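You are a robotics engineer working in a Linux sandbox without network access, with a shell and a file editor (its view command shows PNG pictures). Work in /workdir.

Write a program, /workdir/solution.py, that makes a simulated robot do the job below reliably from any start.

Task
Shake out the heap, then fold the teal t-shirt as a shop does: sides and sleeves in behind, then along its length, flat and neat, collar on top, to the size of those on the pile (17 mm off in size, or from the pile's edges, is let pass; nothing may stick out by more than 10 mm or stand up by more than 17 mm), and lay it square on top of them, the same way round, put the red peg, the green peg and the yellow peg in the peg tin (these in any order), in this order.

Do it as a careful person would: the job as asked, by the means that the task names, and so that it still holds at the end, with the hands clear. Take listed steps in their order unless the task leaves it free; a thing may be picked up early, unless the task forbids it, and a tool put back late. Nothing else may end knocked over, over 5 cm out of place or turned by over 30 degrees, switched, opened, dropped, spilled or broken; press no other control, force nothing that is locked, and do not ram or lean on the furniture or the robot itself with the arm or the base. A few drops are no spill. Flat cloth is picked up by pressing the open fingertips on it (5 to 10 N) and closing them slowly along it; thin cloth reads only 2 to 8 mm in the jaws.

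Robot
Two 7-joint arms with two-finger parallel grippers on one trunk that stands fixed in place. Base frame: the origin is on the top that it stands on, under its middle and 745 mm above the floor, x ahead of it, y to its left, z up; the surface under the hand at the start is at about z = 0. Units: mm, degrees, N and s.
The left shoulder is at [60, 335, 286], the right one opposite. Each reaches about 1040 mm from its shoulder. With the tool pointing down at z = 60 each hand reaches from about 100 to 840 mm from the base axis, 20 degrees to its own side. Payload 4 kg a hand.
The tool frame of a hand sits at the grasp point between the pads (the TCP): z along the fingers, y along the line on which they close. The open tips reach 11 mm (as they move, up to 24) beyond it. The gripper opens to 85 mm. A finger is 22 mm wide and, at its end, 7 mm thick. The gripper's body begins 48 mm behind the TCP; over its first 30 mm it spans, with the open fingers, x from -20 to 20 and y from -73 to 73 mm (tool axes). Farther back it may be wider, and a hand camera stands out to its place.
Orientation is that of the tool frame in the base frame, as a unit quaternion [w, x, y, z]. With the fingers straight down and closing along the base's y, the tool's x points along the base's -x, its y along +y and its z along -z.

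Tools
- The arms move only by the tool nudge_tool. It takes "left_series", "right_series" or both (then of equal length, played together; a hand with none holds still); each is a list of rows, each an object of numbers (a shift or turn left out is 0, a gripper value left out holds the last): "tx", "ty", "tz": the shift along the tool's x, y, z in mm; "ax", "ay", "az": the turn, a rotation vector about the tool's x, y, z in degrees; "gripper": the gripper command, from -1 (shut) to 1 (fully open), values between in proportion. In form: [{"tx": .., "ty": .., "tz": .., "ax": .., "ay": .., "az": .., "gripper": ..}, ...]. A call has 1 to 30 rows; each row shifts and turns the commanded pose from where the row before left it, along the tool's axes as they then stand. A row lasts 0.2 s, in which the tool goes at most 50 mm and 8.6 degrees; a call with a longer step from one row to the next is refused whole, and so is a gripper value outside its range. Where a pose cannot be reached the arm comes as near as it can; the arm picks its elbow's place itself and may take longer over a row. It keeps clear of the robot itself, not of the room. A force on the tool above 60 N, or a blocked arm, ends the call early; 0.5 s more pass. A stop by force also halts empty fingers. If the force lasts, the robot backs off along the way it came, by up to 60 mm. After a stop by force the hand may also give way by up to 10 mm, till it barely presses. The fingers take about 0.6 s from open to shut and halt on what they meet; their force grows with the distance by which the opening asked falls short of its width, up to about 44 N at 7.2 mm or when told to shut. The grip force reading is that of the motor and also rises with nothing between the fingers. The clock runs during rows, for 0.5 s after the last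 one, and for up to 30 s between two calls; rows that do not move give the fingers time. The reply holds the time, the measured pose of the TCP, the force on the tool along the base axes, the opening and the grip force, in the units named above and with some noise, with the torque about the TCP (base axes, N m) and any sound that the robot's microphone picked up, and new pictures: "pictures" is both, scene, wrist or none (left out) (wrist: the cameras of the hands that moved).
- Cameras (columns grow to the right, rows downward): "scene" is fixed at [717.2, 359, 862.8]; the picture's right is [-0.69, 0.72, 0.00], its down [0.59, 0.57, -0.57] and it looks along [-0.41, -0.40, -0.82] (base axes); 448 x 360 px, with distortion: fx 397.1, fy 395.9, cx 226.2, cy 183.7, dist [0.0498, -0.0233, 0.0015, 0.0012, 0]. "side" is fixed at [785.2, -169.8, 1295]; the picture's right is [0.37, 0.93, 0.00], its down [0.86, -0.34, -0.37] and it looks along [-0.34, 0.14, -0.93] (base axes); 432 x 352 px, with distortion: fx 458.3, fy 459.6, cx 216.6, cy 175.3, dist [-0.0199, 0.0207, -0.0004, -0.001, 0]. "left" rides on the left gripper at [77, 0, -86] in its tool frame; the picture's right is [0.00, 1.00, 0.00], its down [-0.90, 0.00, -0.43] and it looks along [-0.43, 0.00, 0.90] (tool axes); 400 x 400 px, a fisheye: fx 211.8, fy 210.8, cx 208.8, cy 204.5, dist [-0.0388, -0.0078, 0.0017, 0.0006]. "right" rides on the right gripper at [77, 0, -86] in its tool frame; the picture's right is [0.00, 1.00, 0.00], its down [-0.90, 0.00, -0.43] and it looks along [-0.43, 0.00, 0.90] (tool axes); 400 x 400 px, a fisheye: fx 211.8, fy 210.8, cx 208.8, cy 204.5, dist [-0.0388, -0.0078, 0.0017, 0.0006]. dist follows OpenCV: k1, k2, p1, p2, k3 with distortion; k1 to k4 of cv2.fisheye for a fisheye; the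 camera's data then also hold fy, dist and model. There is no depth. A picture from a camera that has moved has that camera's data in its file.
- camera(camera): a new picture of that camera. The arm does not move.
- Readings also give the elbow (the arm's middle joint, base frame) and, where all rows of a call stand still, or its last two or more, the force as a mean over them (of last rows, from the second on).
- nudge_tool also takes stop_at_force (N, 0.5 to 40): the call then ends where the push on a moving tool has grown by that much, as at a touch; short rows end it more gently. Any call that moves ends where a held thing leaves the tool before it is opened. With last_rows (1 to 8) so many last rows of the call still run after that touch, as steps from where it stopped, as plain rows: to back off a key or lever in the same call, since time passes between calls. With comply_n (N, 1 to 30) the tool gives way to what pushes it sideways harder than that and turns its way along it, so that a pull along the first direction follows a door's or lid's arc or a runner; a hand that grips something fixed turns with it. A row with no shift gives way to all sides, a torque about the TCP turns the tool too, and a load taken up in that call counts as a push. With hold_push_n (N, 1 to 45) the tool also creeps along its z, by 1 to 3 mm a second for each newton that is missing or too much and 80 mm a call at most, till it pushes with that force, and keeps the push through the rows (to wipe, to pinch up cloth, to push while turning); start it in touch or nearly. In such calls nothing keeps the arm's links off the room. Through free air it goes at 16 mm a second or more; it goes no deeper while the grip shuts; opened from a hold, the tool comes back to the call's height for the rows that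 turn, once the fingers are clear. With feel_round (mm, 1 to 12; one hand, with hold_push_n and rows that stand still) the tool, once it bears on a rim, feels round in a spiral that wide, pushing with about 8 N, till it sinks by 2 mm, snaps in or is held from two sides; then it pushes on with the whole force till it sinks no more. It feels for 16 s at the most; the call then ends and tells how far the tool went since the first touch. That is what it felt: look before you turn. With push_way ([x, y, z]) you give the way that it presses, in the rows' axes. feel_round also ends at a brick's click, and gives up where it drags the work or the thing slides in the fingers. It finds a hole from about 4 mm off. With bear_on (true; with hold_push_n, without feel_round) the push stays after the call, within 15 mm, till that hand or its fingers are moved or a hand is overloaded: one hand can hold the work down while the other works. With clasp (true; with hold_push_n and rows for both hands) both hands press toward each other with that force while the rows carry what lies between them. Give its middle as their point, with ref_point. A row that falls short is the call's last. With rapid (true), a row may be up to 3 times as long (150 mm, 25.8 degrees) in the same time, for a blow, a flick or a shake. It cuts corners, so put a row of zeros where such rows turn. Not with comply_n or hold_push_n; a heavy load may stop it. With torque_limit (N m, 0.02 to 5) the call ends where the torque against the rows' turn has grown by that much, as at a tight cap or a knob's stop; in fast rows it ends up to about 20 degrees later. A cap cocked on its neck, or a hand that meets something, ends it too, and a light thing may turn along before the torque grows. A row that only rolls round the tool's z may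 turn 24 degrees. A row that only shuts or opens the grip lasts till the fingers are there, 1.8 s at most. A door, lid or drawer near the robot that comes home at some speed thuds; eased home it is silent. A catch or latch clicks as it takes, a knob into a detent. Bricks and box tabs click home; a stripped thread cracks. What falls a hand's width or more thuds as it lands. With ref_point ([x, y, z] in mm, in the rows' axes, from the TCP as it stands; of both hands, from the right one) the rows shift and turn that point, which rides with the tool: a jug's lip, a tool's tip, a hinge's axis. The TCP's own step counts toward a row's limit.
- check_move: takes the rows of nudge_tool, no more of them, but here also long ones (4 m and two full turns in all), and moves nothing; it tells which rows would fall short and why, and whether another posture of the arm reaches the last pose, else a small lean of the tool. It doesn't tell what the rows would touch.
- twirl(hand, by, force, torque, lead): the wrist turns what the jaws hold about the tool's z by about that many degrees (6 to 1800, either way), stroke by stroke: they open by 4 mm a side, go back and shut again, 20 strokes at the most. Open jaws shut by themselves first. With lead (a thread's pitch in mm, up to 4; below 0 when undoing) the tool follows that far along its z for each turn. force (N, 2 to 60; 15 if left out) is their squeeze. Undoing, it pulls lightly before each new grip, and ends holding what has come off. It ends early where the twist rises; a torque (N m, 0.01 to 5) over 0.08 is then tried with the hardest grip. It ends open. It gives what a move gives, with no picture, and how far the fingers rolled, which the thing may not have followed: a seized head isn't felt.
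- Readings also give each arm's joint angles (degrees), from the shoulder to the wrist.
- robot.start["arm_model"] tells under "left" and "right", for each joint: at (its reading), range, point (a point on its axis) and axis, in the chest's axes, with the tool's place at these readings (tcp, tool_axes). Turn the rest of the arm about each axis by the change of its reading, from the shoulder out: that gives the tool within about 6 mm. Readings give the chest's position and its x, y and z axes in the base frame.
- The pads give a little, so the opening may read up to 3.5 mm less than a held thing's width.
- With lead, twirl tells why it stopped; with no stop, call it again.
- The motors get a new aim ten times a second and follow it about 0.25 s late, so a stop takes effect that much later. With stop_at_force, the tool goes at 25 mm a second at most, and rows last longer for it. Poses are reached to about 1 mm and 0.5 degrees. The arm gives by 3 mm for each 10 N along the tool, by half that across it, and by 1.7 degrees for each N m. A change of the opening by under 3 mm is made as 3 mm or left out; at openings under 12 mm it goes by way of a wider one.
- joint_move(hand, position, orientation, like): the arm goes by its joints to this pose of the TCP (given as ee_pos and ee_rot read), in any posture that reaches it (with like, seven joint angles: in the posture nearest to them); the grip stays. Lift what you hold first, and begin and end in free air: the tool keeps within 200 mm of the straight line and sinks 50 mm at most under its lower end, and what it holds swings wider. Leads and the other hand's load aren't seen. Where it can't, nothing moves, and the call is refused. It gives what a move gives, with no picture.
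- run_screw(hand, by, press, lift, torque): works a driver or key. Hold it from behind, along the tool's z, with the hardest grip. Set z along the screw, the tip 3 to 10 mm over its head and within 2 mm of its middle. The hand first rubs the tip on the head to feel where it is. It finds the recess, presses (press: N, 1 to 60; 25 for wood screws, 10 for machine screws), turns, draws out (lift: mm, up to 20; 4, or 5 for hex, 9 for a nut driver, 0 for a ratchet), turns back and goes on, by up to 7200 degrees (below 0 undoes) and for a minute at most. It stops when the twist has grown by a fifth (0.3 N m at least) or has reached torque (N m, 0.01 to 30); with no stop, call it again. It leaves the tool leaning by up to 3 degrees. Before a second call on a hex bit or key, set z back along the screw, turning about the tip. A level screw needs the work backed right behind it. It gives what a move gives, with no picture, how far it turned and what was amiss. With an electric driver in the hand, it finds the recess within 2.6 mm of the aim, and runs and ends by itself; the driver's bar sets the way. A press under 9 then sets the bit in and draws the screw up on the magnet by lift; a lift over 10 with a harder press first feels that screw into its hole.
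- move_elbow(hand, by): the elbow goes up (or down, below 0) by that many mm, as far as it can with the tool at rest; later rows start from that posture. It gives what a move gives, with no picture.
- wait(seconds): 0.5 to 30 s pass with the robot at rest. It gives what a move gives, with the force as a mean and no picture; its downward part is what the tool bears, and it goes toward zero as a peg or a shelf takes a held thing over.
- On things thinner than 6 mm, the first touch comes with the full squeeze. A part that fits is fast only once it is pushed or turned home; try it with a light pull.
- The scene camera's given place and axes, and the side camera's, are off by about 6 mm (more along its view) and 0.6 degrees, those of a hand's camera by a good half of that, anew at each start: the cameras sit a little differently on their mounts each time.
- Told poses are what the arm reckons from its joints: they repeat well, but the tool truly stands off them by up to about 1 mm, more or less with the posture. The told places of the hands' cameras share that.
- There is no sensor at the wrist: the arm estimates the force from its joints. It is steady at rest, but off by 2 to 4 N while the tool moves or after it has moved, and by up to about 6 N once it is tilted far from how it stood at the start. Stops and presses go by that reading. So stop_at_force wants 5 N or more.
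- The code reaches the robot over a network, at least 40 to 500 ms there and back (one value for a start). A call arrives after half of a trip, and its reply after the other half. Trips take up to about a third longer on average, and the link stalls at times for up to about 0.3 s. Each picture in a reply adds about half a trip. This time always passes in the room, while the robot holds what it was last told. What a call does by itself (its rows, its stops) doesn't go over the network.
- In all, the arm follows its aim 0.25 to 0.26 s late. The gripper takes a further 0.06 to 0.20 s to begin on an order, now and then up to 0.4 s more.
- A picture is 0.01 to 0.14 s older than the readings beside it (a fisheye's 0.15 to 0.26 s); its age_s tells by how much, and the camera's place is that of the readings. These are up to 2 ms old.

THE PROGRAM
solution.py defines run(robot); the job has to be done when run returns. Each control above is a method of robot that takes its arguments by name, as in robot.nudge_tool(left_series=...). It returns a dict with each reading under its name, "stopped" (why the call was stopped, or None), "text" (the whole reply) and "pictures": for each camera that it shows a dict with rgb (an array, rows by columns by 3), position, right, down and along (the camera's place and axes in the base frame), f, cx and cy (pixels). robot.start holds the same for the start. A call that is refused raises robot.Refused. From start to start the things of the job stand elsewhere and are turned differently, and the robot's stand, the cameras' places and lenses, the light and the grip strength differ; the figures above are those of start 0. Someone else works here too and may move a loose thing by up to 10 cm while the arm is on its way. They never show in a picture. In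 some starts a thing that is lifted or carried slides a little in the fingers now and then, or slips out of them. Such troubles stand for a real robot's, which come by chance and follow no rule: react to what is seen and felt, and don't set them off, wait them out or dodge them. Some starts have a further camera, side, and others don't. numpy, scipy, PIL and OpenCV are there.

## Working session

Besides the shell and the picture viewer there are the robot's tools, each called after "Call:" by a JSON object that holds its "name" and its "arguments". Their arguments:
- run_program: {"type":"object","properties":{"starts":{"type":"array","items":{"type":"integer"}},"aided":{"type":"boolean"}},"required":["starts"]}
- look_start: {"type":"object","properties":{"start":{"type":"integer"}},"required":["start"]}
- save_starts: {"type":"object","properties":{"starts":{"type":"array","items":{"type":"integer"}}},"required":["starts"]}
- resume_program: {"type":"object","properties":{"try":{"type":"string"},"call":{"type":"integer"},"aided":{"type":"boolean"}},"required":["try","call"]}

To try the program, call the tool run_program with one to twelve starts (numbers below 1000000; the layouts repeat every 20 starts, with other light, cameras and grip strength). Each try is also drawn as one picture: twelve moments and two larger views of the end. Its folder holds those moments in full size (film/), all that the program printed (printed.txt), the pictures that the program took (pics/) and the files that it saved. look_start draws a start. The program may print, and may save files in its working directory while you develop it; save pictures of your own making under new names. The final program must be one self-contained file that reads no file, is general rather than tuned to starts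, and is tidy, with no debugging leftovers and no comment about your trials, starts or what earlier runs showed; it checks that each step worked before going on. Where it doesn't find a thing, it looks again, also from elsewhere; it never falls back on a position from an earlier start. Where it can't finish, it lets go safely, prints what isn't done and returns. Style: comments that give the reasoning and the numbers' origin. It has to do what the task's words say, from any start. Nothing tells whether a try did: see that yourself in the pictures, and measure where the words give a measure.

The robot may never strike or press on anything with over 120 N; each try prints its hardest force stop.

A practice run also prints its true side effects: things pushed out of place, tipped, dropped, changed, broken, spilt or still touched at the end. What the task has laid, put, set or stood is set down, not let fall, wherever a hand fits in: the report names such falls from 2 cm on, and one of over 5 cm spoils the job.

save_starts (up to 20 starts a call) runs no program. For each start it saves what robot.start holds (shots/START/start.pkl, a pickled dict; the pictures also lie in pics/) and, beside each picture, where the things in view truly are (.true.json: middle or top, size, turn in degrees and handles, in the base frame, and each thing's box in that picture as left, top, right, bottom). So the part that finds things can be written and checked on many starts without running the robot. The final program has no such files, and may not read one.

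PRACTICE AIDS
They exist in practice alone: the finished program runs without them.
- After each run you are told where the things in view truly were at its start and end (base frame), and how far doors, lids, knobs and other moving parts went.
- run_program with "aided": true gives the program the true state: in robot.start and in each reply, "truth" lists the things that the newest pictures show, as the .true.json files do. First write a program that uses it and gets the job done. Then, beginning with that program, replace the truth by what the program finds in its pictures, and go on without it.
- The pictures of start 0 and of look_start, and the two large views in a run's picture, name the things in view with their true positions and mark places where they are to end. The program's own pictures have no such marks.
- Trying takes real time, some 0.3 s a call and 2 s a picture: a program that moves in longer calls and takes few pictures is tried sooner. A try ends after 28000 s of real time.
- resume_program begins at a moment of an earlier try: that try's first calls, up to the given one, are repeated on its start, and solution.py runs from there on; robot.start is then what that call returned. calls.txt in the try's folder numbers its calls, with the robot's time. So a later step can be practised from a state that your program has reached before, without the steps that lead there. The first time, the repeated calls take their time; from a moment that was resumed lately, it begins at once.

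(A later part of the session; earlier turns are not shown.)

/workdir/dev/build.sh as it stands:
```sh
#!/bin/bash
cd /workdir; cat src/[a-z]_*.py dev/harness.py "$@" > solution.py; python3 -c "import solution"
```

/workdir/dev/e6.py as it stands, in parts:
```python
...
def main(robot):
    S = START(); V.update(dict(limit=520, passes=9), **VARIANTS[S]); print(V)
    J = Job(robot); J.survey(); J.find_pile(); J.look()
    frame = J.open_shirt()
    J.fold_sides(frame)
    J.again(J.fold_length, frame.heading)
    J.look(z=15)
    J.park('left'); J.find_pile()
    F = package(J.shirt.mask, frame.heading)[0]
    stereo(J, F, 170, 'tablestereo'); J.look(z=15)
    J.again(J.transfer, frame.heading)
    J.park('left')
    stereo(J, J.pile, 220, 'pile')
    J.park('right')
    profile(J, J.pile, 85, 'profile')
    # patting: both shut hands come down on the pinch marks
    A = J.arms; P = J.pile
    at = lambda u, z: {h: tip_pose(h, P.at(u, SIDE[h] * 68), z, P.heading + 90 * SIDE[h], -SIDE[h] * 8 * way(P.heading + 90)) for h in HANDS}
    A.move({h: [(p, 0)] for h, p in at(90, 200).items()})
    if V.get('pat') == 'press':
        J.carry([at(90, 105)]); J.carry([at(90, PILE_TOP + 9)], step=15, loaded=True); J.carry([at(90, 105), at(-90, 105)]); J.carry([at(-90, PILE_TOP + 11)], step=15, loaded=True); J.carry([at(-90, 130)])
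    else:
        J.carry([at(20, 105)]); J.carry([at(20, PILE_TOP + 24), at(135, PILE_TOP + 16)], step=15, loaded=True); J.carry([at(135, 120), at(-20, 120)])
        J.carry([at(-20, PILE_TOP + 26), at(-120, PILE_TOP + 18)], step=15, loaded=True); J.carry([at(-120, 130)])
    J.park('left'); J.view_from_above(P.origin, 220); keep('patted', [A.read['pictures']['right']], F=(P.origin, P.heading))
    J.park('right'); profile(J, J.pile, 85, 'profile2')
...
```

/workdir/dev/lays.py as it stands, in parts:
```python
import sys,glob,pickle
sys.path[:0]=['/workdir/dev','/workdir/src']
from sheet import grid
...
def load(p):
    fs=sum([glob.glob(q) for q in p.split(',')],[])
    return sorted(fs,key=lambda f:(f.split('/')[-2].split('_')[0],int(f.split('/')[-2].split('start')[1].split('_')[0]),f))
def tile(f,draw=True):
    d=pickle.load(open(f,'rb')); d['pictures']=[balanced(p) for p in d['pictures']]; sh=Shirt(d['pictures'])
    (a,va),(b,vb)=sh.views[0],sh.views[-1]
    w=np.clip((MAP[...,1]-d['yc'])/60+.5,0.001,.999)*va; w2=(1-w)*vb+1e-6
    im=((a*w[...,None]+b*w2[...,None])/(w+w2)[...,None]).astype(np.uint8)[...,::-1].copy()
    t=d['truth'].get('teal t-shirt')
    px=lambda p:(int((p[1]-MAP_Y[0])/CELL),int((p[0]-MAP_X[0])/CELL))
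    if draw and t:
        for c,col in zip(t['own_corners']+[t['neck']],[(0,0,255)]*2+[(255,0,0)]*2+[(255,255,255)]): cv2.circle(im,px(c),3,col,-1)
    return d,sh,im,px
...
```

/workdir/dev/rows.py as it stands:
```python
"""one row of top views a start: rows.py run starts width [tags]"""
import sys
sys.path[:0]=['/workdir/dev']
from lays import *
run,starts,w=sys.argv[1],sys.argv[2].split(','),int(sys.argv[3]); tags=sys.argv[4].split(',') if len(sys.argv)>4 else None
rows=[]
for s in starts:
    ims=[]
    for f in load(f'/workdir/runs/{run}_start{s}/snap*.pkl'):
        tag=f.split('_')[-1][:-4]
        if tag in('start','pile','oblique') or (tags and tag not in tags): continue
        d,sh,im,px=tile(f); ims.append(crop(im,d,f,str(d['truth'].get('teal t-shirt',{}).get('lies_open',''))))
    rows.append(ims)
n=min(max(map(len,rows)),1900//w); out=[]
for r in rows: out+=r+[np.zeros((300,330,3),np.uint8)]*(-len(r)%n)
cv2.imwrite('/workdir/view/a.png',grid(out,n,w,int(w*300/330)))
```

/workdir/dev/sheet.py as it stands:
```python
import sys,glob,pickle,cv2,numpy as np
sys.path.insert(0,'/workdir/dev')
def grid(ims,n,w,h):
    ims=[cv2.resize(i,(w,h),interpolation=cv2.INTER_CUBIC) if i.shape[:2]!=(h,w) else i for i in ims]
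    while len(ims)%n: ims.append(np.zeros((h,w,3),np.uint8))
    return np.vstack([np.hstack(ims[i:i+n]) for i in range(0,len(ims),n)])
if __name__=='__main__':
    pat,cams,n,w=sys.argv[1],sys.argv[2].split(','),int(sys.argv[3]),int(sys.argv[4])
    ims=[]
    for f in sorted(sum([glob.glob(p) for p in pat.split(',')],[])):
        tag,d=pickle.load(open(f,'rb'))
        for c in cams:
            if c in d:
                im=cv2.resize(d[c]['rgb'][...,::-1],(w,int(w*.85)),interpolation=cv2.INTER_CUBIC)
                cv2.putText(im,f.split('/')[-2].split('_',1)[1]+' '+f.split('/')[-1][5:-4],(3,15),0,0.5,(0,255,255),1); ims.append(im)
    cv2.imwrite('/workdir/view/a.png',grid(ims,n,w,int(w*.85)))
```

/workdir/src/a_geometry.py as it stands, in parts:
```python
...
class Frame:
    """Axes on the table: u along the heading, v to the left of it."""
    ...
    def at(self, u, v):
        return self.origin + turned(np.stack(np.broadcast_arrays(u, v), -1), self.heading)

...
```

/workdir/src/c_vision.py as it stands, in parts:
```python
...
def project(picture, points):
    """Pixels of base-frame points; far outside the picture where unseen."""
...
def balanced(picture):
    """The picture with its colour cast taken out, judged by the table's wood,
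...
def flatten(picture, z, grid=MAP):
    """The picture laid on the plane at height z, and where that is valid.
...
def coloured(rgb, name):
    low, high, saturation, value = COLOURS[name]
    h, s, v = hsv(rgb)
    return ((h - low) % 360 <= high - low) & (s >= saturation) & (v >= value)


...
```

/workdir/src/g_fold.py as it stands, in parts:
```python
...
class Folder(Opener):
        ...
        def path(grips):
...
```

```bash
cd /workdir; sed -i 's/limit=520, passes=9/limit=560, passes=11/' dev/e6.py; sed -i "s/if tag in('start','pile','oblique') or/if tag in('start','pile','oblique','hanging','carry','pegview','profile','profile2','patted','tablestereo') or/" dev/rows.py; dev/build.sh dev/e6.py
```

```text
(no output)
```

Call:
{"name": "run_program", "arguments": {"starts": [0,1,2,3,4,5,6,7,8,9,12,14], "aided": true}}

```text
start 0: the program ran to its end; ended at 192 s after 69 calls; force stops 0; side effects: none; picture: runs/008_start0/film.png
truly, at the start (base frame, mm): teal t-shirt middle [410.0, 243.0, 35.0], its own corners (two of the hem, then the upper outer ends) [[417.0, 287.0, 1.0], [437.0, 237.0, 2.0], [420.0, 127.0, 1.0], [352.0, 282.0, 1.0]], the middle of its top edge [409.0, 213.0, 56.0], 18% lying open; red peg middle [557.0, -136.0, 16.0], turned 173.0 degrees; peg tin top [576.0, -224.0, 13.0], turned -176.0 degrees; green peg middle [584.0, -85.0, 16.0], turned 5.0 degrees; yellow peg middle [585.0, -21.0, 16.0], turned 154.0 degrees; folded pink t-shirt middle [295.0, -103.0, 40.0], turned 72.0 degrees; folded yellow t-shirt middle [289.0, -94.0, 19.0], turned 70.0 degrees; peg board middle [570.0, -139.0, 5.0], turned 94.0 degrees; peg tin middle [576.0, -224.0, 27.0], turned -176.0 degrees; linen board middle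 [290.0, -98.0, 5.0], turned 71.0 degrees
truly, at the end (base frame, mm): teal t-shirt middle [395.0, 274.0, 6.0], its own corners (two of the hem, then the upper outer ends) [[189.0, 200.0, 17.0], [176.0, 383.0, 13.0], [498.0, 487.0, 10.0], [500.0, 279.0, 15.0]], the middle of its top edge [589.0, 252.0, 2.0], 74% lying open; red peg middle [557.0, -136.0, 16.0], turned 173.0 degrees; peg tin top [576.0, -224.0, 13.0], turned -176.0 degrees; green peg middle [584.0, -85.0, 16.0], turned 5.0 degrees; yellow peg middle [585.0, -21.0, 16.0], turned 154.0 degrees; folded pink t-shirt middle [295.0, -103.0, 40.0], turned 72.0 degrees; folded yellow t-shirt middle [289.0, -94.0, 19.0], turned 70.0 degrees
real 1701                         ~^^^^^^^^^^^^^^^
  File "solution.py", line 1131, in fold_side
    raise Trouble('a side of the shirt is out of reach')
<run_path>.Trouble: a side of the shirt is out of reach

start 1: the program ran to its end; ended at 360 s after 114 calls; force stops 0; side effects: none; picture: runs/008_start1/film.png
truly, at the start (base frame, mm): teal t-shirt middle [463.0, -11.0, 32.0], its own corners (two of the hem, then the upper outer ends) [[384.0, -16.0, 1.0], [456.0, -7.0, 1.0], [512.0, -109.0, 1.0], [408.0, 66.0, 1.0]], the middle of its top edge [547.0, -33.0, 5.0], 21% lying open; red peg middle [609.0, -391.0, 16.0], turned -169.0 degrees; peg tin top [615.0, -482.0, 13.0], turned -173.0 degrees; green peg middle [599.0, -338.0, 16.0], turned -176.0 degrees; yellow peg middle [622.0, -252.0, 16.0], turned -85.0 degrees; peg tin middle [615.0, -482.0, 27.0], turned -173.0 degrees; peg board middle [606.0, -398.0, 5.0], turned 97.0 degrees; folded pink t-shirt middle [351.0, -299.0, 40.0], turned 83.0 degrees; folded yellow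 t-shirt middle [342.0, -283.0, 19.0], turned 80.0 degrees; linen board middle [345.0, -295.0, 5.0], turned 82.0 degrees
truly, at the end (base frame, mm): teal t-shirt middle [370.0, -303.0, 63.0], its own corners (two of the hem, then the upper outer ends) [[295.0, -322.0, 61.0], [302.0, -266.0, 67.0], [331.0, -230.0, 60.0], [333.0, -282.0, 72.0]], the middle of its top edge [260.0, -299.0, 52.0], 29% lying open; red peg middle [609.0, -391.0, 16.0], turned -169.0 degrees; peg tin top [615.0, -482.0, 13.0], turned -173.0 degrees; green peg middle [599.0, -338.0, 16.0], turned -176.0 degrees; yellow peg middle [622.0, -252.0, 16.0], turned -85.0 degrees; folded pink t-shirt middle [351.0, -299.0, 40.0], turned 83.0 degrees; folded yellow t-shirt middle [342.0, -283.0, 19.0], turned 80.0 degrees; linen board middle [345.0, -295.0, 5.0], turned 82.0 degrees; peg tin middle [615.0, -482.0, 27.0], turned -173.0 degrees; peg board middle [606.0, -398.0, 5.0], turned 97.0 degrees; washing tray middle [299.0, 328.0, 30.0], turned -168.0 degrees
real 2280

start 2: the program ran to its end; ended at 243 s after 87 calls; force stops 0; side effects: none; picture: runs/008_start2/film.png
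truly, at the start (base frame, mm): teal t-shirt middle [457.0, -29.0, 32.0], its own corners (two of the hem, then the upper outer ends) [[536.0, -25.0, 1.0], [464.0, -34.0, 1.0], [408.0, 69.0, 1.0], [512.0, -106.0, 1.0]], the middle of its top edge [373.0, -7.0, 5.0], 21% lying open; red peg middle [611.0, -417.0, 16.0], turned 167.0 degrees; peg tin top [602.0, -492.0, 13.0], turned 174.0 degrees; green peg middle [610.0, -367.0, 16.0], turned 12.0 degrees; yellow peg middle [619.0, -293.0, 16.0], turned -6.0 degrees; folded pink t-shirt middle [338.0, -288.0, 40.0], turned 106.0 degrees; peg tin middle [602.0, -492.0, 27.0], turned 174.0 degrees; folded yellow t-shirt middle [325.0, -289.0, 19.0], turned 104.0 degrees; linen board middle [331.0, -287.0, 5.0], turned 105.0 degrees; peg board middle [611.0, -407.0, 5.0], turned 84.0 degrees
truly, at the end (base frame, mm): teal t-shirt middle [350.0, -295.0, 64.0], its own corners (two of the hem, then the upper outer ends) [[282.0, -345.0, 58.0], [279.0, -310.0, 58.0], [319.0, -275.0, 62.0], [334.0, -315.0, 65.0]], the middle of its top edge [244.0, -327.0, 52.0], 28% lying open; red peg middle [611.0, -417.0, 16.0], turned 167.0 degrees; peg tin top [602.0, -492.0, 13.0], turned 174.0 degrees; green peg middle [610.0, -367.0, 16.0], turned 12.0 degrees; yellow peg middle [619.0, -293.0, 16.0], turned -6.0 degrees; folded pink t-shirt middle [343.0, -307.0, 40.0], turned 103.0 degrees; folded yellow t-shirt middle [329.0, -308.0, 19.0], turned 101.0 degrees; peg tin middle [602.0, -492.0, 27.0], turned 174.0 degrees; linen board middle [331.0, -288.0, 5.0], turned 105.0 degrees; peg board middle [611.0, -407.0, 5.0], turned 84.0 degrees
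real 1723

start 3: the program ran to its end; ended at 306 s after 113 calls; force stops 0; side effects: none; picture: runs/008_start3/film.png
truly, at the start (base frame, mm): teal t-shirt middle [463.0, -11.0, 32.0], its own corners (two of the hem, then the upper outer ends) [[384.0, -16.0, 1.0], [456.0, -7.0, 1.0], [512.0, -109.0, 1.0], [408.0, 66.0, 1.0]], the middle of its top edge [547.0, -33.0, 5.0], 21% lying open; red peg middle [609.0, -374.0, 16.0], turned -176.0 degrees; peg tin top [633.0, -460.0, 13.0], turned -170.0 degrees; green peg middle [628.0, -321.0, 16.0], turned -2.0 degrees; yellow peg middle [601.0, -266.0, 16.0], turned 0.0 degrees; folded pink t-shirt middle [375.0, -356.0, 40.0], turned 95.0 degrees; folded yellow t-shirt middle [361.0, -352.0, 19.0], turned 92.0 degrees; linen board middle [368.0, -353.0, 5.0], turned 94.0 degrees; peg board middle [605.0, -380.0, 5.0], turned 90.0 degrees; peg tin middle [633.0, -460.0, 27.0], turned -170.0 degrees
truly, at the end (base frame, mm): teal t-shirt middle [394.0, -358.0, 62.0], its own corners (two of the hem, then the upper outer ends) [[333.0, -402.0, 60.0], [328.0, -341.0, 56.0], [357.0, -312.0, 66.0], [363.0, -385.0, 56.0]], the middle of its top edge [274.0, -369.0, 52.0], 30% lying open; red peg middle [609.0, -374.0, 16.0], turned -176.0 degrees; peg tin top [633.0, -460.0, 13.0], turned -170.0 degrees; green peg middle [628.0, -321.0, 16.0], turned -2.0 degrees; yellow peg middle [601.0, -266.0, 16.0], turned 0.0 degrees; folded pink t-shirt middle [375.0, -356.0, 40.0], turned 95.0 degrees; folded yellow t-shirt middle [361.0, -352.0, 19.0], turned 92.0 degrees; linen board middle [368.0, -353.0, 5.0], turned 94.0 degrees; peg tin middle [633.0, -460.0, 27.0], turned -170.0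 degrees; peg board middle [605.0, -380.0, 5.0], turned 90.0 degrees
real 2101

start 4: the program ran to its end; ended at 241 s after 85 calls; force stops 0; side effects: none; picture: runs/008_start4/film.png
truly, at the start (base frame, mm): teal t-shirt middle [457.0, 21.0, 32.0], its own corners (two of the hem, then the upper outer ends) [[536.0, 25.0, 1.0], [464.0, 16.0, 1.0], [408.0, 119.0, 1.0], [512.0, -56.0, 1.0]], the middle of its top edge [373.0, 43.0, 5.0], 21% lying open; red peg middle [562.0, -381.0, 16.0], turned -15.0 degrees; peg tin top [578.0, -473.0, 13.0], turned 178.0 degrees; green peg middle [583.0, -329.0, 16.0], turned 175.0 degrees; yellow peg middle [581.0, -274.0, 16.0], turned -2.0 degrees; folded pink t-shirt middle [331.0, -308.0, 40.0], turned 73.0 degrees; peg tin middle [578.0, -473.0, 27.0], turned 178.0 degrees; peg board middle [581.0, -389.0, 5.0], turned 88.0 degrees; folded yellow t-shirt middle [324.0, -298.0, 19.0], turned 71.0 degrees; linen board middle [325.0, -303.0, 5.0], turned 72.0 degrees
truly, at the end (base frame, mm): teal t-shirt middle [337.0, -311.0, 62.0], its own corners (two of the hem, then the upper outer ends) [[251.0, -316.0, 63.0], [251.0, -248.0, 59.0], [300.0, -300.0, 55.0], [306.0, -274.0, 62.0]], the middle of its top edge [237.0, -291.0, 58.0], 29% lying open; red peg middle [562.0, -381.0, 16.0], turned -15.0 degrees; peg tin top [578.0, -473.0, 13.0], turned 178.0 degrees; green peg middle [583.0, -329.0, 16.0], turned 175.0 degrees; yellow peg middle [581.0, -274.0, 16.0], turned -2.0 degrees; folded pink t-shirt middle [331.0, -308.0, 40.0], turned 73.0 degrees; folded yellow t-shirt middle [324.0, -298.0, 19.0], turned 71.0 degrees; peg tin middle [578.0, -473.0, 27.0], turned 178.0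 degrees; linen board middle [325.0, -303.0, 5.0], turned 72.0 degrees; peg board middle [581.0, -389.0, 5.0], turned 88.0 degrees
real 1755

start 5: the program ran to its end; ended at 320 s after 114 calls; force stops 0; side effects: none; picture: runs/008_start5/film.png
truly, at the start (base frame, mm): teal t-shirt middle [460.0, -33.0, 35.0], its own corners (two of the hem, then the upper outer ends) [[453.0, -77.0, 1.0], [433.0, -27.0, 2.0], [451.0, 82.0, 1.0], [518.0, -73.0, 1.0]], the middle of its top edge [461.0, -4.0, 56.0], 18% lying open; red peg middle [624.0, -390.0, 16.0], turned 179.0 degrees; peg tin top [613.0, -480.0, 13.0], turned 175.0 degrees; green peg middle [625.0, -336.0, 16.0], turned 172.0 degrees; yellow peg middle [625.0, -282.0, 16.0], turned -5.0 degrees; folded pink t-shirt middle [358.0, -421.0, 40.0], turned 107.0 degrees; folded yellow t-shirt middle [345.0, -421.0, 19.0], turned 104.0 degrees; linen board middle [350.0, -419.0, 5.0], turned 106.0 degrees; peg tin middle [613.0, -480.0, 27.0], turned 175.0 degrees; peg board middle [620.0, -396.0, 5.0], turned 85.0 degrees
truly, at the end (base frame, mm): teal t-shirt middle [364.0, -432.0, 63.0], its own corners (two of the hem, then the upper outer ends) [[316.0, -493.0, 63.0], [276.0, -437.0, 64.0], [323.0, -412.0, 67.0], [370.0, -512.0, 61.0]], the middle of its top edge [265.0, -475.0, 52.0], 30% lying open; red peg middle [624.0, -390.0, 16.0], turned 179.0 degrees; peg tin top [613.0, -480.0, 13.0], turned 175.0 degrees; green peg middle [625.0, -336.0, 16.0], turned 172.0 degrees; yellow peg middle [625.0, -282.0, 16.0], turned -5.0 degrees; folded pink t-shirt middle [348.0, -429.0, 40.0], turned 112.0 degrees; folded yellow t-shirt middle [334.0, -429.0, 19.0],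 turned 112.0 degrees; linen board middle [350.0, -419.0, 5.0], turned 106.0 degrees; peg tin middle [613.0, -480.0, 27.0], turned 175.0 degrees; peg board middle [620.0, -396.0, 5.0], turned 85.0 degrees
real 2121

start 6: the program ran to its end; ended at 407 s after 140 calls; force stops 0; side effects: none; picture: runs/008_start6/film.png
truly, at the start (base frame, mm): teal t-shirt middle [460.0, -7.0, 35.0], its own corners (two of the hem, then the upper outer ends) [[467.0, 37.0, 1.0], [487.0, -13.0, 2.0], [469.0, -123.0, 1.0], [402.0, 33.0, 1.0]], the middle of its top edge [459.0, -36.0, 56.0], 18% lying open; red peg middle [612.0, -413.0, 16.0], turned -178.0 degrees; peg tin top [605.0, -504.0, 13.0], turned 178.0 degrees; green peg middle [610.0, -359.0, 16.0], turned 175.0 degrees; yellow peg middle [639.0, -301.0, 16.0], turned 134.0 degrees; peg tin middle [605.0, -504.0, 27.0], turned 178.0 degrees; peg board middle [608.0, -419.0, 5.0], turned 88.0 degrees; folded pink t-shirt middle [359.0, -281.0, 40.0], turned 95.0 degrees; folded yellow t-shirt middle [346.0, -276.0, 19.0], turned 92.0 degrees; linen board middle [352.0, -278.0, 5.0], turned 94.0 degrees
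truly, at the end (base frame, mm): teal t-shirt middle [366.0, -281.0, 63.0], its own corners (two of the hem, then the upper outer ends) [[269.0, -339.0, 61.0], [282.0, -202.0, 54.0], [335.0, -256.0, 56.0], [361.0, -354.0, 71.0]], the middle of its top edge [261.0, -294.0, 53.0], 30% lying open; red peg middle [612.0, -413.0, 16.0], turned -178.0 degrees; peg tin top [605.0, -504.0, 13.0], turned 178.0 degrees; green peg middle [610.0, -359.0, 16.0], turned 175.0 degrees; yellow peg middle [639.0, -301.0, 16.0], turned 134.0 degrees; folded pink t-shirt middle [359.0, -281.0, 40.0], turned 95.0 degrees; folded yellow t-shirt middle [346.0, -276.0, 19.0], turned 92.0 degrees; linen board middle [352.0, -278.0, 5.0], turned 94.0 degrees; peg tin middle [605.0, -504.0, 27.0], turned 178.0 degrees; peg board middle [608.0, -419.0, 5.0], turned 88.0 degrees; washing tray middle [270.0, 345.0, 30.0], turned -179.0 degrees
real 2680

start 7: the program ran to its end; ended at 268 s after 101 calls; force stops 0; side effects: none; picture: runs/008_start7/film.png
truly, at the start (base frame, mm): teal t-shirt middle [460.0, 193.0, 35.0], its own corners (two of the hem, then the upper outer ends) [[467.0, 237.0, 1.0], [487.0, 187.0, 2.0], [469.0, 77.0, 1.0], [402.0, 233.0, 1.0]], the middle of its top edge [459.0, 163.0, 56.0], 18% lying open; red peg middle [663.0, -146.0, 7.0], turned -93.0 degrees; peg tin top [588.0, -266.0, 13.0], turned -175.0 degrees; green peg middle [576.0, -122.0, 16.0], turned -178.0 degrees; yellow peg middle [593.0, -4.0, 7.0], turned 7.0 degrees; folded pink t-shirt middle [342.0, -104.0, 40.0], turned 94.0 degrees; folded yellow t-shirt middle [329.0, -99.0, 19.0], turned 91.0 degrees; linen board middle [335.0, -101.0, 5.0], turned 93.0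 degrees; peg board middle [581.0, -181.0, 5.0], turned 95.0 degrees; peg tin middle [588.0, -266.0, 27.0], turned -175.0 degrees
truly, at the end (base frame, mm): teal t-shirt middle [355.0, -99.0, 62.0], its own corners (two of the hem, then the upper outer ends) [[250.0, -139.0, 60.0], [248.0, -71.0, 55.0], [328.0, -28.0, 59.0], [320.0, -88.0, 56.0]], the middle of its top edge [247.0, -114.0, 57.0], 29% lying open; red peg middle [663.0, -146.0, 7.0], turned -93.0 degrees; peg tin top [588.0, -266.0, 13.0], turned -175.0 degrees; green peg middle [576.0, -122.0, 16.0], turned -178.0 degrees; yellow peg middle [593.0, -4.0, 7.0], turned 7.0 degrees; folded pink t-shirt middle [342.0, -104.0, 40.0], turned 94.0 degrees; folded yellow t-shirt middle [329.0, -99.0, 19.0], turned 91.0 degrees; linen board middle [335.0, -101.0, 5.0], turned 93.0 degrees; peg tin middle [588.0, -266.0, 27.0], turned -175.0 degrees; peg board middle [581.0, -181.0, 5.0], turned 95.0 degrees
truly, parts that move: pink box left side turns from 90 (shut) to 0 (open) degrees: 0 at the start, 0 to 0 on the way, 0 at the end; pink box left front ear turns from 90 (shut) to 0 (open) degrees: -0 at the start, -0 to -0 on the way, -0 at the end; pink box inner wall turns from 90 (shut) to 0 (open) degrees: 0 at the start, 0 to 0 on the way, 0 at the end; pink box wall top turns from 90 (shut) to 0 (open) degrees: -0 at the start, -0 to -0 on the way, -0 at the end; pink box front wall turns from 90 (shut) to 0 (open) degrees: -0 at the start, -0 to -0 on the way, -0 at the end
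real 2015

start 8: the program ran to its end; ended at 179 s after 64 calls; force stops 0; side effects: none; picture: runs/008_start8/film.png
truly, at the start (base frame, mm): teal t-shirt middle [413.0, -61.0, 32.0], its own corners (two of the hem, then the upper outer ends) [[334.0, -65.0, 1.0], [406.0, -56.0, 1.0], [462.0, -159.0, 1.0], [358.0, 16.0, 1.0]], the middle of its top edge [497.0, -83.0, 5.0], 21% lying open; red peg middle [552.0, -447.0, 16.0], turned -176.0 degrees; peg tin top [547.0, -538.0, 13.0], turned 180.0 degrees; green peg middle [548.0, -393.0, 16.0], turned 177.0 degrees; yellow peg middle [525.0, -317.0, 16.0], turned -53.0 degrees; peg tin middle [547.0, -538.0, 27.0], turned 180.0 degrees; peg board middle [547.0, -453.0, 5.0], turned 90.0 degrees; folded pink t-shirt middle [328.0, -352.0, 40.0], turned 89.0 degrees; folded yellow t-shirt middle [318.0, -342.0, 19.0], turned 86.0 degrees; linen board middle [321.0, -349.0, 5.0], turned 87.0 degrees
truly, at the end (base frame, mm): teal t-shirt middle [461.0, -68.0, 8.0], its own corners (two of the hem, then the upper outer ends) [[250.0, -76.0, 16.0], [259.0, -8.0, 31.0], [546.0, -111.0, 16.0], [561.0, -80.0, 13.0]], the middle of its top edge [652.0, -63.0, 2.0], 54% lying open; red peg middle [552.0, -447.0, 16.0], turned -176.0 degrees; peg tin top [547.0, -538.0, 13.0], turned 180.0 degrees; green peg middle [548.0, -393.0, 16.0], turned 177.0 degrees; yellow peg middle [525.0, -317.0, 16.0], turned -53.0 degrees; folded pink t-shirt middle [328.0, -352.0, 40.0], turned 89.0 degrees; folded yellow t-shirt middle [318.0, -342.0, 19.0], turned 86.0 degrees; linen board middle [321.0, -349.0, 5.0], turned 87.0 degrees; peg board middle [547.0, -453.0, 5.0], turned 90.0 degrees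; washing tray middle [284.0, 259.0, 30.0], turned 176.0 degrees; peg tin middle [547.0, -538.0, 27.0], turned 180.0 degrees
real 1499 n repose
    self.move({hand: [p]})
    ~~~~~~~~~^^^^^^^^^^^^^
  File "solution.py", line 268, in move
    raise Trouble('a move %s' % (stopped or 'fell short'))
<run_path>.Trouble: a move fell short

start 9: the program ran to its end; ended at 397 s after 160 calls; force stops 0; side effects: none; picture: runs/008_start9/film.png
truly, at the start (base frame, mm): teal t-shirt middle [410.0, -83.0, 35.0], its own corners (two of the hem, then the upper outer ends) [[403.0, -127.0, 1.0], [383.0, -77.0, 2.0], [401.0, 32.0, 1.0], [468.0, -123.0, 1.0]], the middle of its top edge [411.0, -54.0, 56.0], 18% lying open; red peg middle [569.0, -462.0, 16.0], turned -172.0 degrees; peg tin top [572.0, -553.0, 13.0], turned -176.0 degrees; green peg middle [561.0, -408.0, 16.0], turned -179.0 degrees; yellow peg middle [568.0, -290.0, 7.0], turned -23.0 degrees; folded pink t-shirt middle [297.0, -429.0, 40.0], turned 88.0 degrees; folded yellow t-shirt middle [287.0, -419.0, 19.0], turned 85.0 degrees; peg board middle [566.0, -468.0, 5.0], turned 94.0 degrees; peg tin middle [572.0, -553.0, 27.0], turned -176.0 degrees; linen board middle [290.0, -426.0, 5.0], turned 86.0 degrees
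truly, at the end (base frame, mm): teal t-shirt middle [299.0, -438.0, 66.0], its own corners (two of the hem, then the upper outer ends) [[198.0, -457.0, 64.0], [217.0, -391.0, 64.0], [281.0, -396.0, 71.0], [284.0, -510.0, 63.0]], the middle of its top edge [199.0, -436.0, 72.0], 26% lying open; red peg middle [569.0, -462.0, 16.0], turned -172.0 degrees; peg tin top [572.0, -553.0, 13.0], turned -176.0 degrees; green peg middle [561.0, -408.0, 16.0], turned -179.0 degrees; yellow peg middle [568.0, -290.0, 7.0], turned -23.0 degrees; folded pink t-shirt middle [297.0, -429.0, 40.0], turned 88.0 degrees; folded yellow t-shirt middle [287.0, -419.0, 19.0], turned 85.0 degrees; linen board middle [290.0, -426.0, 5.0], turned 86.0 degrees; peg board middle [566.0, -468.0, 5.0], turned 94.0 degrees; peg tin middle [572.0, -553.0, 27.0], turned -176.0 degrees
real 2945

start 12: the program ran to its end; ended at 438 s after 145 calls; force stops 0; side effects: none; picture: runs/008_start12/film.png
truly, at the start (base frame, mm): teal t-shirt middle [460.0, -57.0, 35.0], its own corners (two of the hem, then the upper outer ends) [[467.0, -13.0, 1.0], [487.0, -63.0, 2.0], [469.0, -173.0, 1.0], [402.0, -17.0, 1.0]], the middle of its top edge [459.0, -87.0, 56.0], 18% lying open; red peg middle [611.0, -421.0, 16.0], turned -172.0 degrees; peg tin top [614.0, -512.0, 13.0], turned -176.0 degrees; green peg middle [622.0, -371.0, 16.0], turned -158.0 degrees; yellow peg middle [596.0, -313.0, 16.0], turned 4.0 degrees; folded pink t-shirt middle [335.0, -477.0, 40.0], turned 119.0 degrees; folded yellow t-shirt middle [323.0, -472.0, 19.0], turned 117.0 degrees; linen board middle [328.0, -477.0, 5.0], turned 118.0 degrees; peg tin middle [614.0, -512.0, 27.0],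 turned -176.0 degrees; peg board middle [608.0, -427.0, 5.0], turned 94.0 degrees
truly, at the end (base frame, mm): teal t-shirt middle [351.0, -453.0, 63.0], its own corners (two of the hem, then the upper outer ends) [[305.0, -513.0, 73.0], [268.0, -484.0, 62.0], [319.0, -451.0, 65.0], [377.0, -516.0, 60.0]], the middle of its top edge [257.0, -515.0, 52.0], 30% lying open; red peg middle [611.0, -421.0, 16.0], turned -172.0 degrees; peg tin top [614.0, -512.0, 13.0], turned -176.0 degrees; green peg middle [622.0, -371.0, 16.0], turned -158.0 degrees; yellow peg middle [596.0, -313.0, 16.0], turned 4.0 degrees; folded pink t-shirt middle [351.0, -450.0, 40.0], turned 110.0 degrees; folded yellow t-shirt middle [338.0, -448.0, 19.0], turned 107.0 degrees; linen board middle [327.0, -477.0, 5.0], turned 118.0 degrees; peg tin middle [614.0, -512.0, 27.0], turned -176.0 degrees; peg board middle [608.0, -427.0, 5.0], turned 94.0 degrees
real 2894

start 14: the program ran to its end; ended at 187 s after 71 calls; force stops 0; side effects: none; picture: runs/008_start14/film.png
truly, at the start (base frame, mm): teal t-shirt middle [457.0, -29.0, 32.0], its own corners (two of the hem, then the upper outer ends) [[536.0, -25.0, 1.0], [464.0, -34.0, 1.0], [408.0, 69.0, 1.0], [512.0, -106.0, 1.0]], the middle of its top edge [373.0, -7.0, 5.0], 21% lying open; red peg middle [557.0, -355.0, 16.0], turned 135.0 degrees; peg tin top [603.0, -470.0, 13.0], turned -179.0 degrees; green peg middle [665.0, -287.0, 16.0], turned -92.0 degrees; yellow peg middle [596.0, -271.0, 16.0], turned 1.0 degrees; folded pink t-shirt middle [360.0, -378.0, 40.0], turned 87.0 degrees; peg tin middle [603.0, -470.0, 27.0], turned -179.0 degrees; folded yellow t-shirt middle [350.0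, -367.0, 19.0], turned 85.0 degrees; linen board middle [353.0, -374.0, 5.0], turned 86.0 degrees; peg board middle [601.0, -385.0, 5.0], turned 91.0 degrees
truly, at the end (base frame, mm): teal t-shirt middle [364.0, -383.0, 63.0], its own corners (two of the hem, then the upper outer ends) [[268.0, -416.0, 61.0], [273.0, -353.0, 67.0], [339.0, -348.0, 66.0], [371.0, -401.0, 69.0]], the middle of its top edge [259.0, -378.0, 54.0], 28% lying open; red peg middle [557.0, -355.0, 16.0], turned 135.0 degrees; peg tin top [603.0, -470.0, 13.0], turned -179.0 degrees; green peg middle [665.0, -287.0, 16.0], turned -92.0 degrees; yellow peg middle [596.0, -271.0, 16.0], turned 1.0 degrees; peg tin middle [603.0, -470.0, 27.0], turned -179.0 degrees; folded pink t-shirt middle [360.0, -378.0, 40.0], turned 87.0 degrees; peg board middle [602.0, -385.0, 5.0], turned 91.0 degrees; folded yellow t-shirt middle [350.0, -367.0, 19.0], turned 85.0 degrees; linen board middle [353.0, -374.0, 5.0], turned 86.0 degrees
real 1503 ^^^^^^^^^^^^^^^^^^^^^^^^^^^^^^^^^^^^^^^^^^^^^^^^^^^^^^^^^^^^^^
  File "solution.py", line 268, in move
    raise Trouble('a move %s' % (stopped or 'fell short'))
<run_path>.Trouble: a move fell short
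```

```bash
cd /workdir; python3 dev/rows.py 008 0,1,2,3,4,5,6,7,8,9,12,14 158 tippass,hempass,shoulderpass,abandon; for s in 0 1 2 3 4 5 6 7 8 9 12 14; do echo "== $s"; grep -E '^(lie|hem pass|half|the |a move|no two)' runs/008_start$s/log.txt | sed -E "s/'//g; s/(narrow|short|skew|ragged|creased): //g" | tr '\n' ';' | cut -c1-900; echo; done
```

```text
== 0
lie 7.7 {317, 349, 40, 62, 41} back False False False;half 121.76963737206408;lie 7.7 {59, 198, 101, 26, 20} back False False False;half 222.4551225271443;lie 1.4 {0, 83, 43, 15, 10} back False False False;hem pass 1 None False False;lie 1.1 {-4, -9, 14, 5, 4} front True False True;hem pass -2 True True True;lie 2.1 {-1, 154, 112, 15, 21} back False False False;hem pass -94 False False False;lie 2.0 {-2, 7, 25, 4, 5} back True True True;

== 1
lie 10.4 {148, 267, 47, 53, 39} back False False False;half 248.12586118241347;lie 1.1 {0, 116, 21, 22, 4} back False False False;the left hand got too little cloth;lie 1.6 {-2, 117, 11, 22, 3} back False False False;hem pass -4 None False True;lie 3.1 {11, 158, 130, 23, 9} back False False False;hem pass -90 False False False;lie 1.6 {-1, -4, 3, 6, 4} back True True True;lie 0.8 {-3, -9, 8, 5, 3} back True True True;

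== 2
lie 10.3 {316, 411, 69, 92, 36} back False False False;half 219.19742394895388;lie 2.0 {2, 156, 26, 27, 17} front False False False;hem pass -5 None False False;lie 0.8 {1, 2, 11, 6, 2} back True True True;

== 3
lie 10.9 {143, 269, 63, 59, 42} back False False False;half 251.75885641936307;lie 1.9 {-1, 151, 8, 21, 12} back False False False;hem pass -4 None False True;lie 1.8 {9, 129, 180, 20, 10} back False False False;the left hand got too little cloth;lie 2.1 {12, 128, 183, 21, 11} back False False False;hem pass 90 False False False;lie 0.9 {-2, -2, 6, 5, 4} back True True True;lie 0.8 {-2, -6, 2, 5, 3} back True True True;

== 4
lie 10.2 {316, 380, 46, 80, 40} back False False False;half 206.74028180937478;lie 1.7 {3, 152, 17, 24, 14} front False False False;hem pass -2 None False False;lie 1.0 {2, -5, 5, 5, 4} back True True True;

== 5
lie 9.3 {161, 262, 54, 50, 43} back False False False;the right hand got too little cloth;lie 9.6 {316, 389, 26, 76, 51} back False False False;half 169.20571417517272;lie 6.2 {53, 159, 84, 22, 33} back False False False;hem pass 88 None False False;lie 3.2 {3, 25, 19, 10, 5} back True False False;hem pass -82 False False False;lie 2.7 {0, 7, 27, 6, 3} back True True False;lie 1.5 {-1, -13, 2, 4, 4} back True True True;

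== 6
lie 8.1 {149, 276, 31, 56, 40} back False False False;the cloth has slipped from the left hand;a move stopped in row 9 (left hand): the held thing left the tool; the commanded pose is now the measured one;lie 13.5 {24, 279, 49, 81, 36} back False False False;half 231.77014143338914;lie 7.5 {-40, 233, 53, 44, 27} back False False False;half 174.09431887647042;lie 8.7 {30, 272, 106, 42, 34} back False False False;half 192.7810111425145;lie 3.1 {573, 231, 122, 41, 22} back False False False;hem pass -26 None False False;lie 4.4 {38, 13, 39, 8, 8} back True True False;lie 1.3 {17, -1, 20, 4, 3} back True True False;hem pass 4 False False False;lie 2.5 {12, -7, 21, 5, 3} back True True True;

== 7
lie 7.5 {316, 389, 18, 72, 39} back False False False;the left hand got too little cloth;lie 7.9 {251, 293, 47, 47, 34} back False False False;half 164.89652991308495;lie 2.9 {14, 100, 36, 17, 16} back False False False;hem pass 2 None False True;lie 4.1 {18, 154, 109, 14, 16} back False False False;hem pass -91 False False False;lie 1.3 {6, -8, 6, 7, 4} back True True True;

== 8
lie 12.4 {125, 260, 72, 58, 42} back False False False;half 223.52843071552937;lie 2.1 {12, 177, 25, 28, 14} back False False False;hem pass 2 None False True;lie 3.4 {5, 140, 82, 26, 11} back False False False;hem pass 93 False False False;lie 1.8 {4, -11, 14, 11, 4} back True True False;lie 2.1 {4, -2, 13, 7, 6} back True True True;

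== 9
lie 9.1 {454, 236, 48, 37, 39} back False False False;half 229.81472013289394;lie 10.4 {119, 100, 361, 24, 15} back False False False;half 211.95486467501235;lie 10.8 {195, 816, 51, 184, 33} back False False False;half 250.82877586221312;lie 12.4 {-30, 405, 78, 67, 22} back False False False;half 192.56371225107793;lie 13.7 {174, 796, 50, 186, 31} back False False False;half 245.51352275931578;lie 15.9 {62, 309, 77, 86, 31} back False False False;half 247.9868791483104;lie 9.2 {110, 134, 241, 23, 32} back False False False;half 231.35580957688416;lie 2.5 {5, 151, 8, 22, 14} back False False False;hem pass 0 None False False;lie 1.6 {0, 0, 25, 6, 6} back True True True;

== 12
lie 8.1 {316, 386, 35, 67, 40} back False False False;the left hand got too little cloth;lie 8.8 {450, 374, 71, 50, 45} back False False False;half 170.19966291236267;lie 3.3 {28, 100, 31, 26, 14} back False False False;hem pass 88 None False False;lie 7.3 {-1, 63, 62, 19, 12} front False False False;half 243.56983330749523;lie 10.9 {-12, 197, 95, 31, 21} back False False False;half 212.1742153856781;lie 1.2 {1, 100, 11, 15, 10} back False False False;hem pass -5 None False True;lie 1.3 {1, 134, 52, 20, 8} back False False False;hem pass 91 False False False;lie 1.0 {5, -14, 16, 8, 4} back True True True;lie 0.6 {0, -8, 2, 7, 4} back True True True;

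== 14
lie 10.3 {137, 258, 41, 50, 41} back False False False;half 252.9837588481917;lie 2.3 {-1, 162, 11, 16, 23} front False False False;hem pass 6 None False False;lie 0.8 {-5, -5, 9, 3, 3} back True True True;
```

View /workdir/view/a.png

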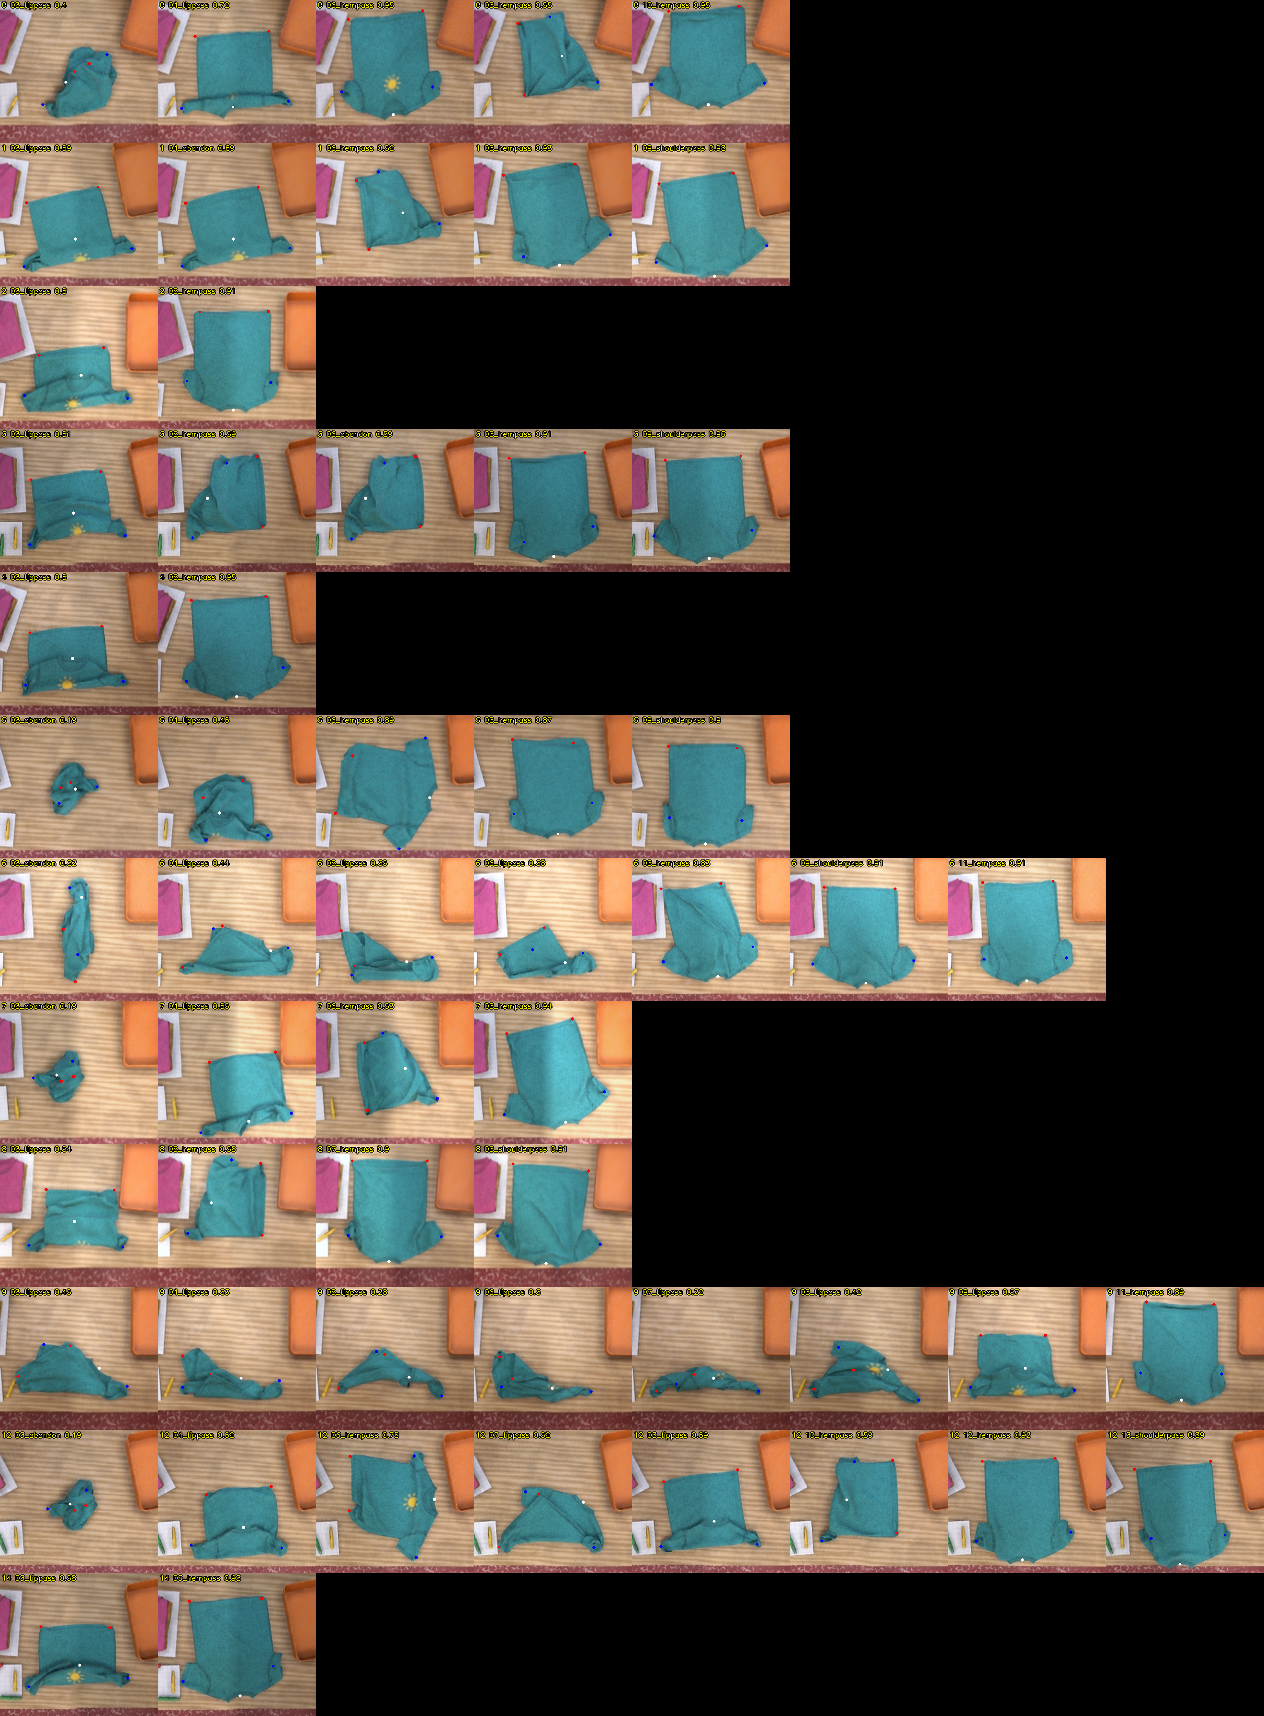

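```bash
cd /workdir; cat > dev/fin.py <<'E'
"""fin.py run starts tags width: close-ups. tag[:index]; ortho for top views, raw for profiles"""
import sys
sys.path[:0]=['/workdir/dev']
from lays import *
run,starts,tags=sys.argv[1],sys.argv[2].split(','),sys.argv[3].split(','); W=int(sys.argv[4]) if len(sys.argv)>4 else 380
def bright(im):
    m=coloured(im[...,::-1].copy(),'teal'); g=150/max(40,np.median(im[...,1][m])) if m.any() else 1
    return np.clip(im*g,0,255).astype(np.uint8)
ims=[]
for s in starts:
    for tag in tags:
        tg,_,ix=tag.partition(':'); ix=int(ix or -1)
        fs=load(f'/workdir/runs/{run}_start{s}/snap*_{tg}.pkl')
        if len(fs)<=max(ix,-ix-1): ims.append(np.zeros((W,W,3),np.uint8)); continue
        f=fs[ix]; d=pickle.load(open(f,'rb')); t=d['truth'].get('teal t-shirt'); c=np.mean(t['corners'],0) if t else np.r_[d['F'][0],d.get('z',60)]
        if tg.startswith('profile'):
            p=d['pictures'][0]; F=Frame(*d['F']); U,Z=np.meshgrid(np.linspace(150,-150,W),np.linspace(210,-90,W)*0.5+20)
            uv=project(p,np.dstack([F.at(U,0*U+40),Z])).astype(np.float32); im=cv2.remap(p['rgb'][...,::-1],uv[...,0],uv[...,1],cv2.INTER_CUBIC)
            for z in (51,72,89): y=int(np.argmin(abs(Z[:,0]-z))); cv2.line(im,(0,y),(20,y),(0,255,255)); cv2.line(im,(W-20,y),(W,y),(0,255,255))
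        else:
            R=235 if tg in('foldside','hempass','shoulderpass') else 160; z=68 if c[2]>40 else 10
            g=np.stack(np.meshgrid(np.linspace(-R,R,W)+c[0],np.linspace(-R,R,W)+c[1],indexing='ij'),-1)
            ps=d['pictures'] if len(d['pictures'])!=3 else d['pictures'][1:2]
            im=np.mean([flatten(balanced(p),z,g)[0] for p in ps],0).astype(np.uint8)[...,::-1].copy()
            px=lambda p:(int((p[1]-c[1]+R)/2/R*W),int((p[0]-c[0]+R)/2/R*W))
            if c[2]>40:
                k=d['truth'].get('folded pink t-shirt'); F=Frame(k['centre'][:2],k['yaw']-90) if k else Frame(*d['F'])
                cv2.polylines(im,[np.array([px(p) for p in F.at(np.array([1,1,-1,-1])*114.5,np.array([1,-1,-1,1])*94.5)])],True,(255,255,255),1)
            if t:
                for q,col in zip(t['own_corners']+[t['neck']],[(0,0,255)]*2+[(255,0,0)]*2+[(255,255,255)]): cv2.circle(im,px(q),3,col,-1)
                for q in t['corners']: cv2.drawMarker(im,px(q),(0,255,255),0,7)
        im=bright(im); cv2.putText(im,f"{s} {tag} "+(f"top{t['top_z']:.0f}" if t else ''),(3,15),0,0.5,(0,0,0),2); ims.append(im)
n=len(tags)*max(1,1900//W//len(tags))
cv2.imwrite('/workdir/view/a.png',grid(ims,n,W,W))
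E
python3 dev/fin.py 008 1,2,3,4,5,6 foldside:0,foldside:1,tablestereo,pile,profile,patted 310; cp view/a.png view/b.png; python3 dev/fin.py 008 7,9,12,14,0,8 foldside:0,foldside:1,tablestereo,pile,profile,patted 310
```

```text
(no output)
```

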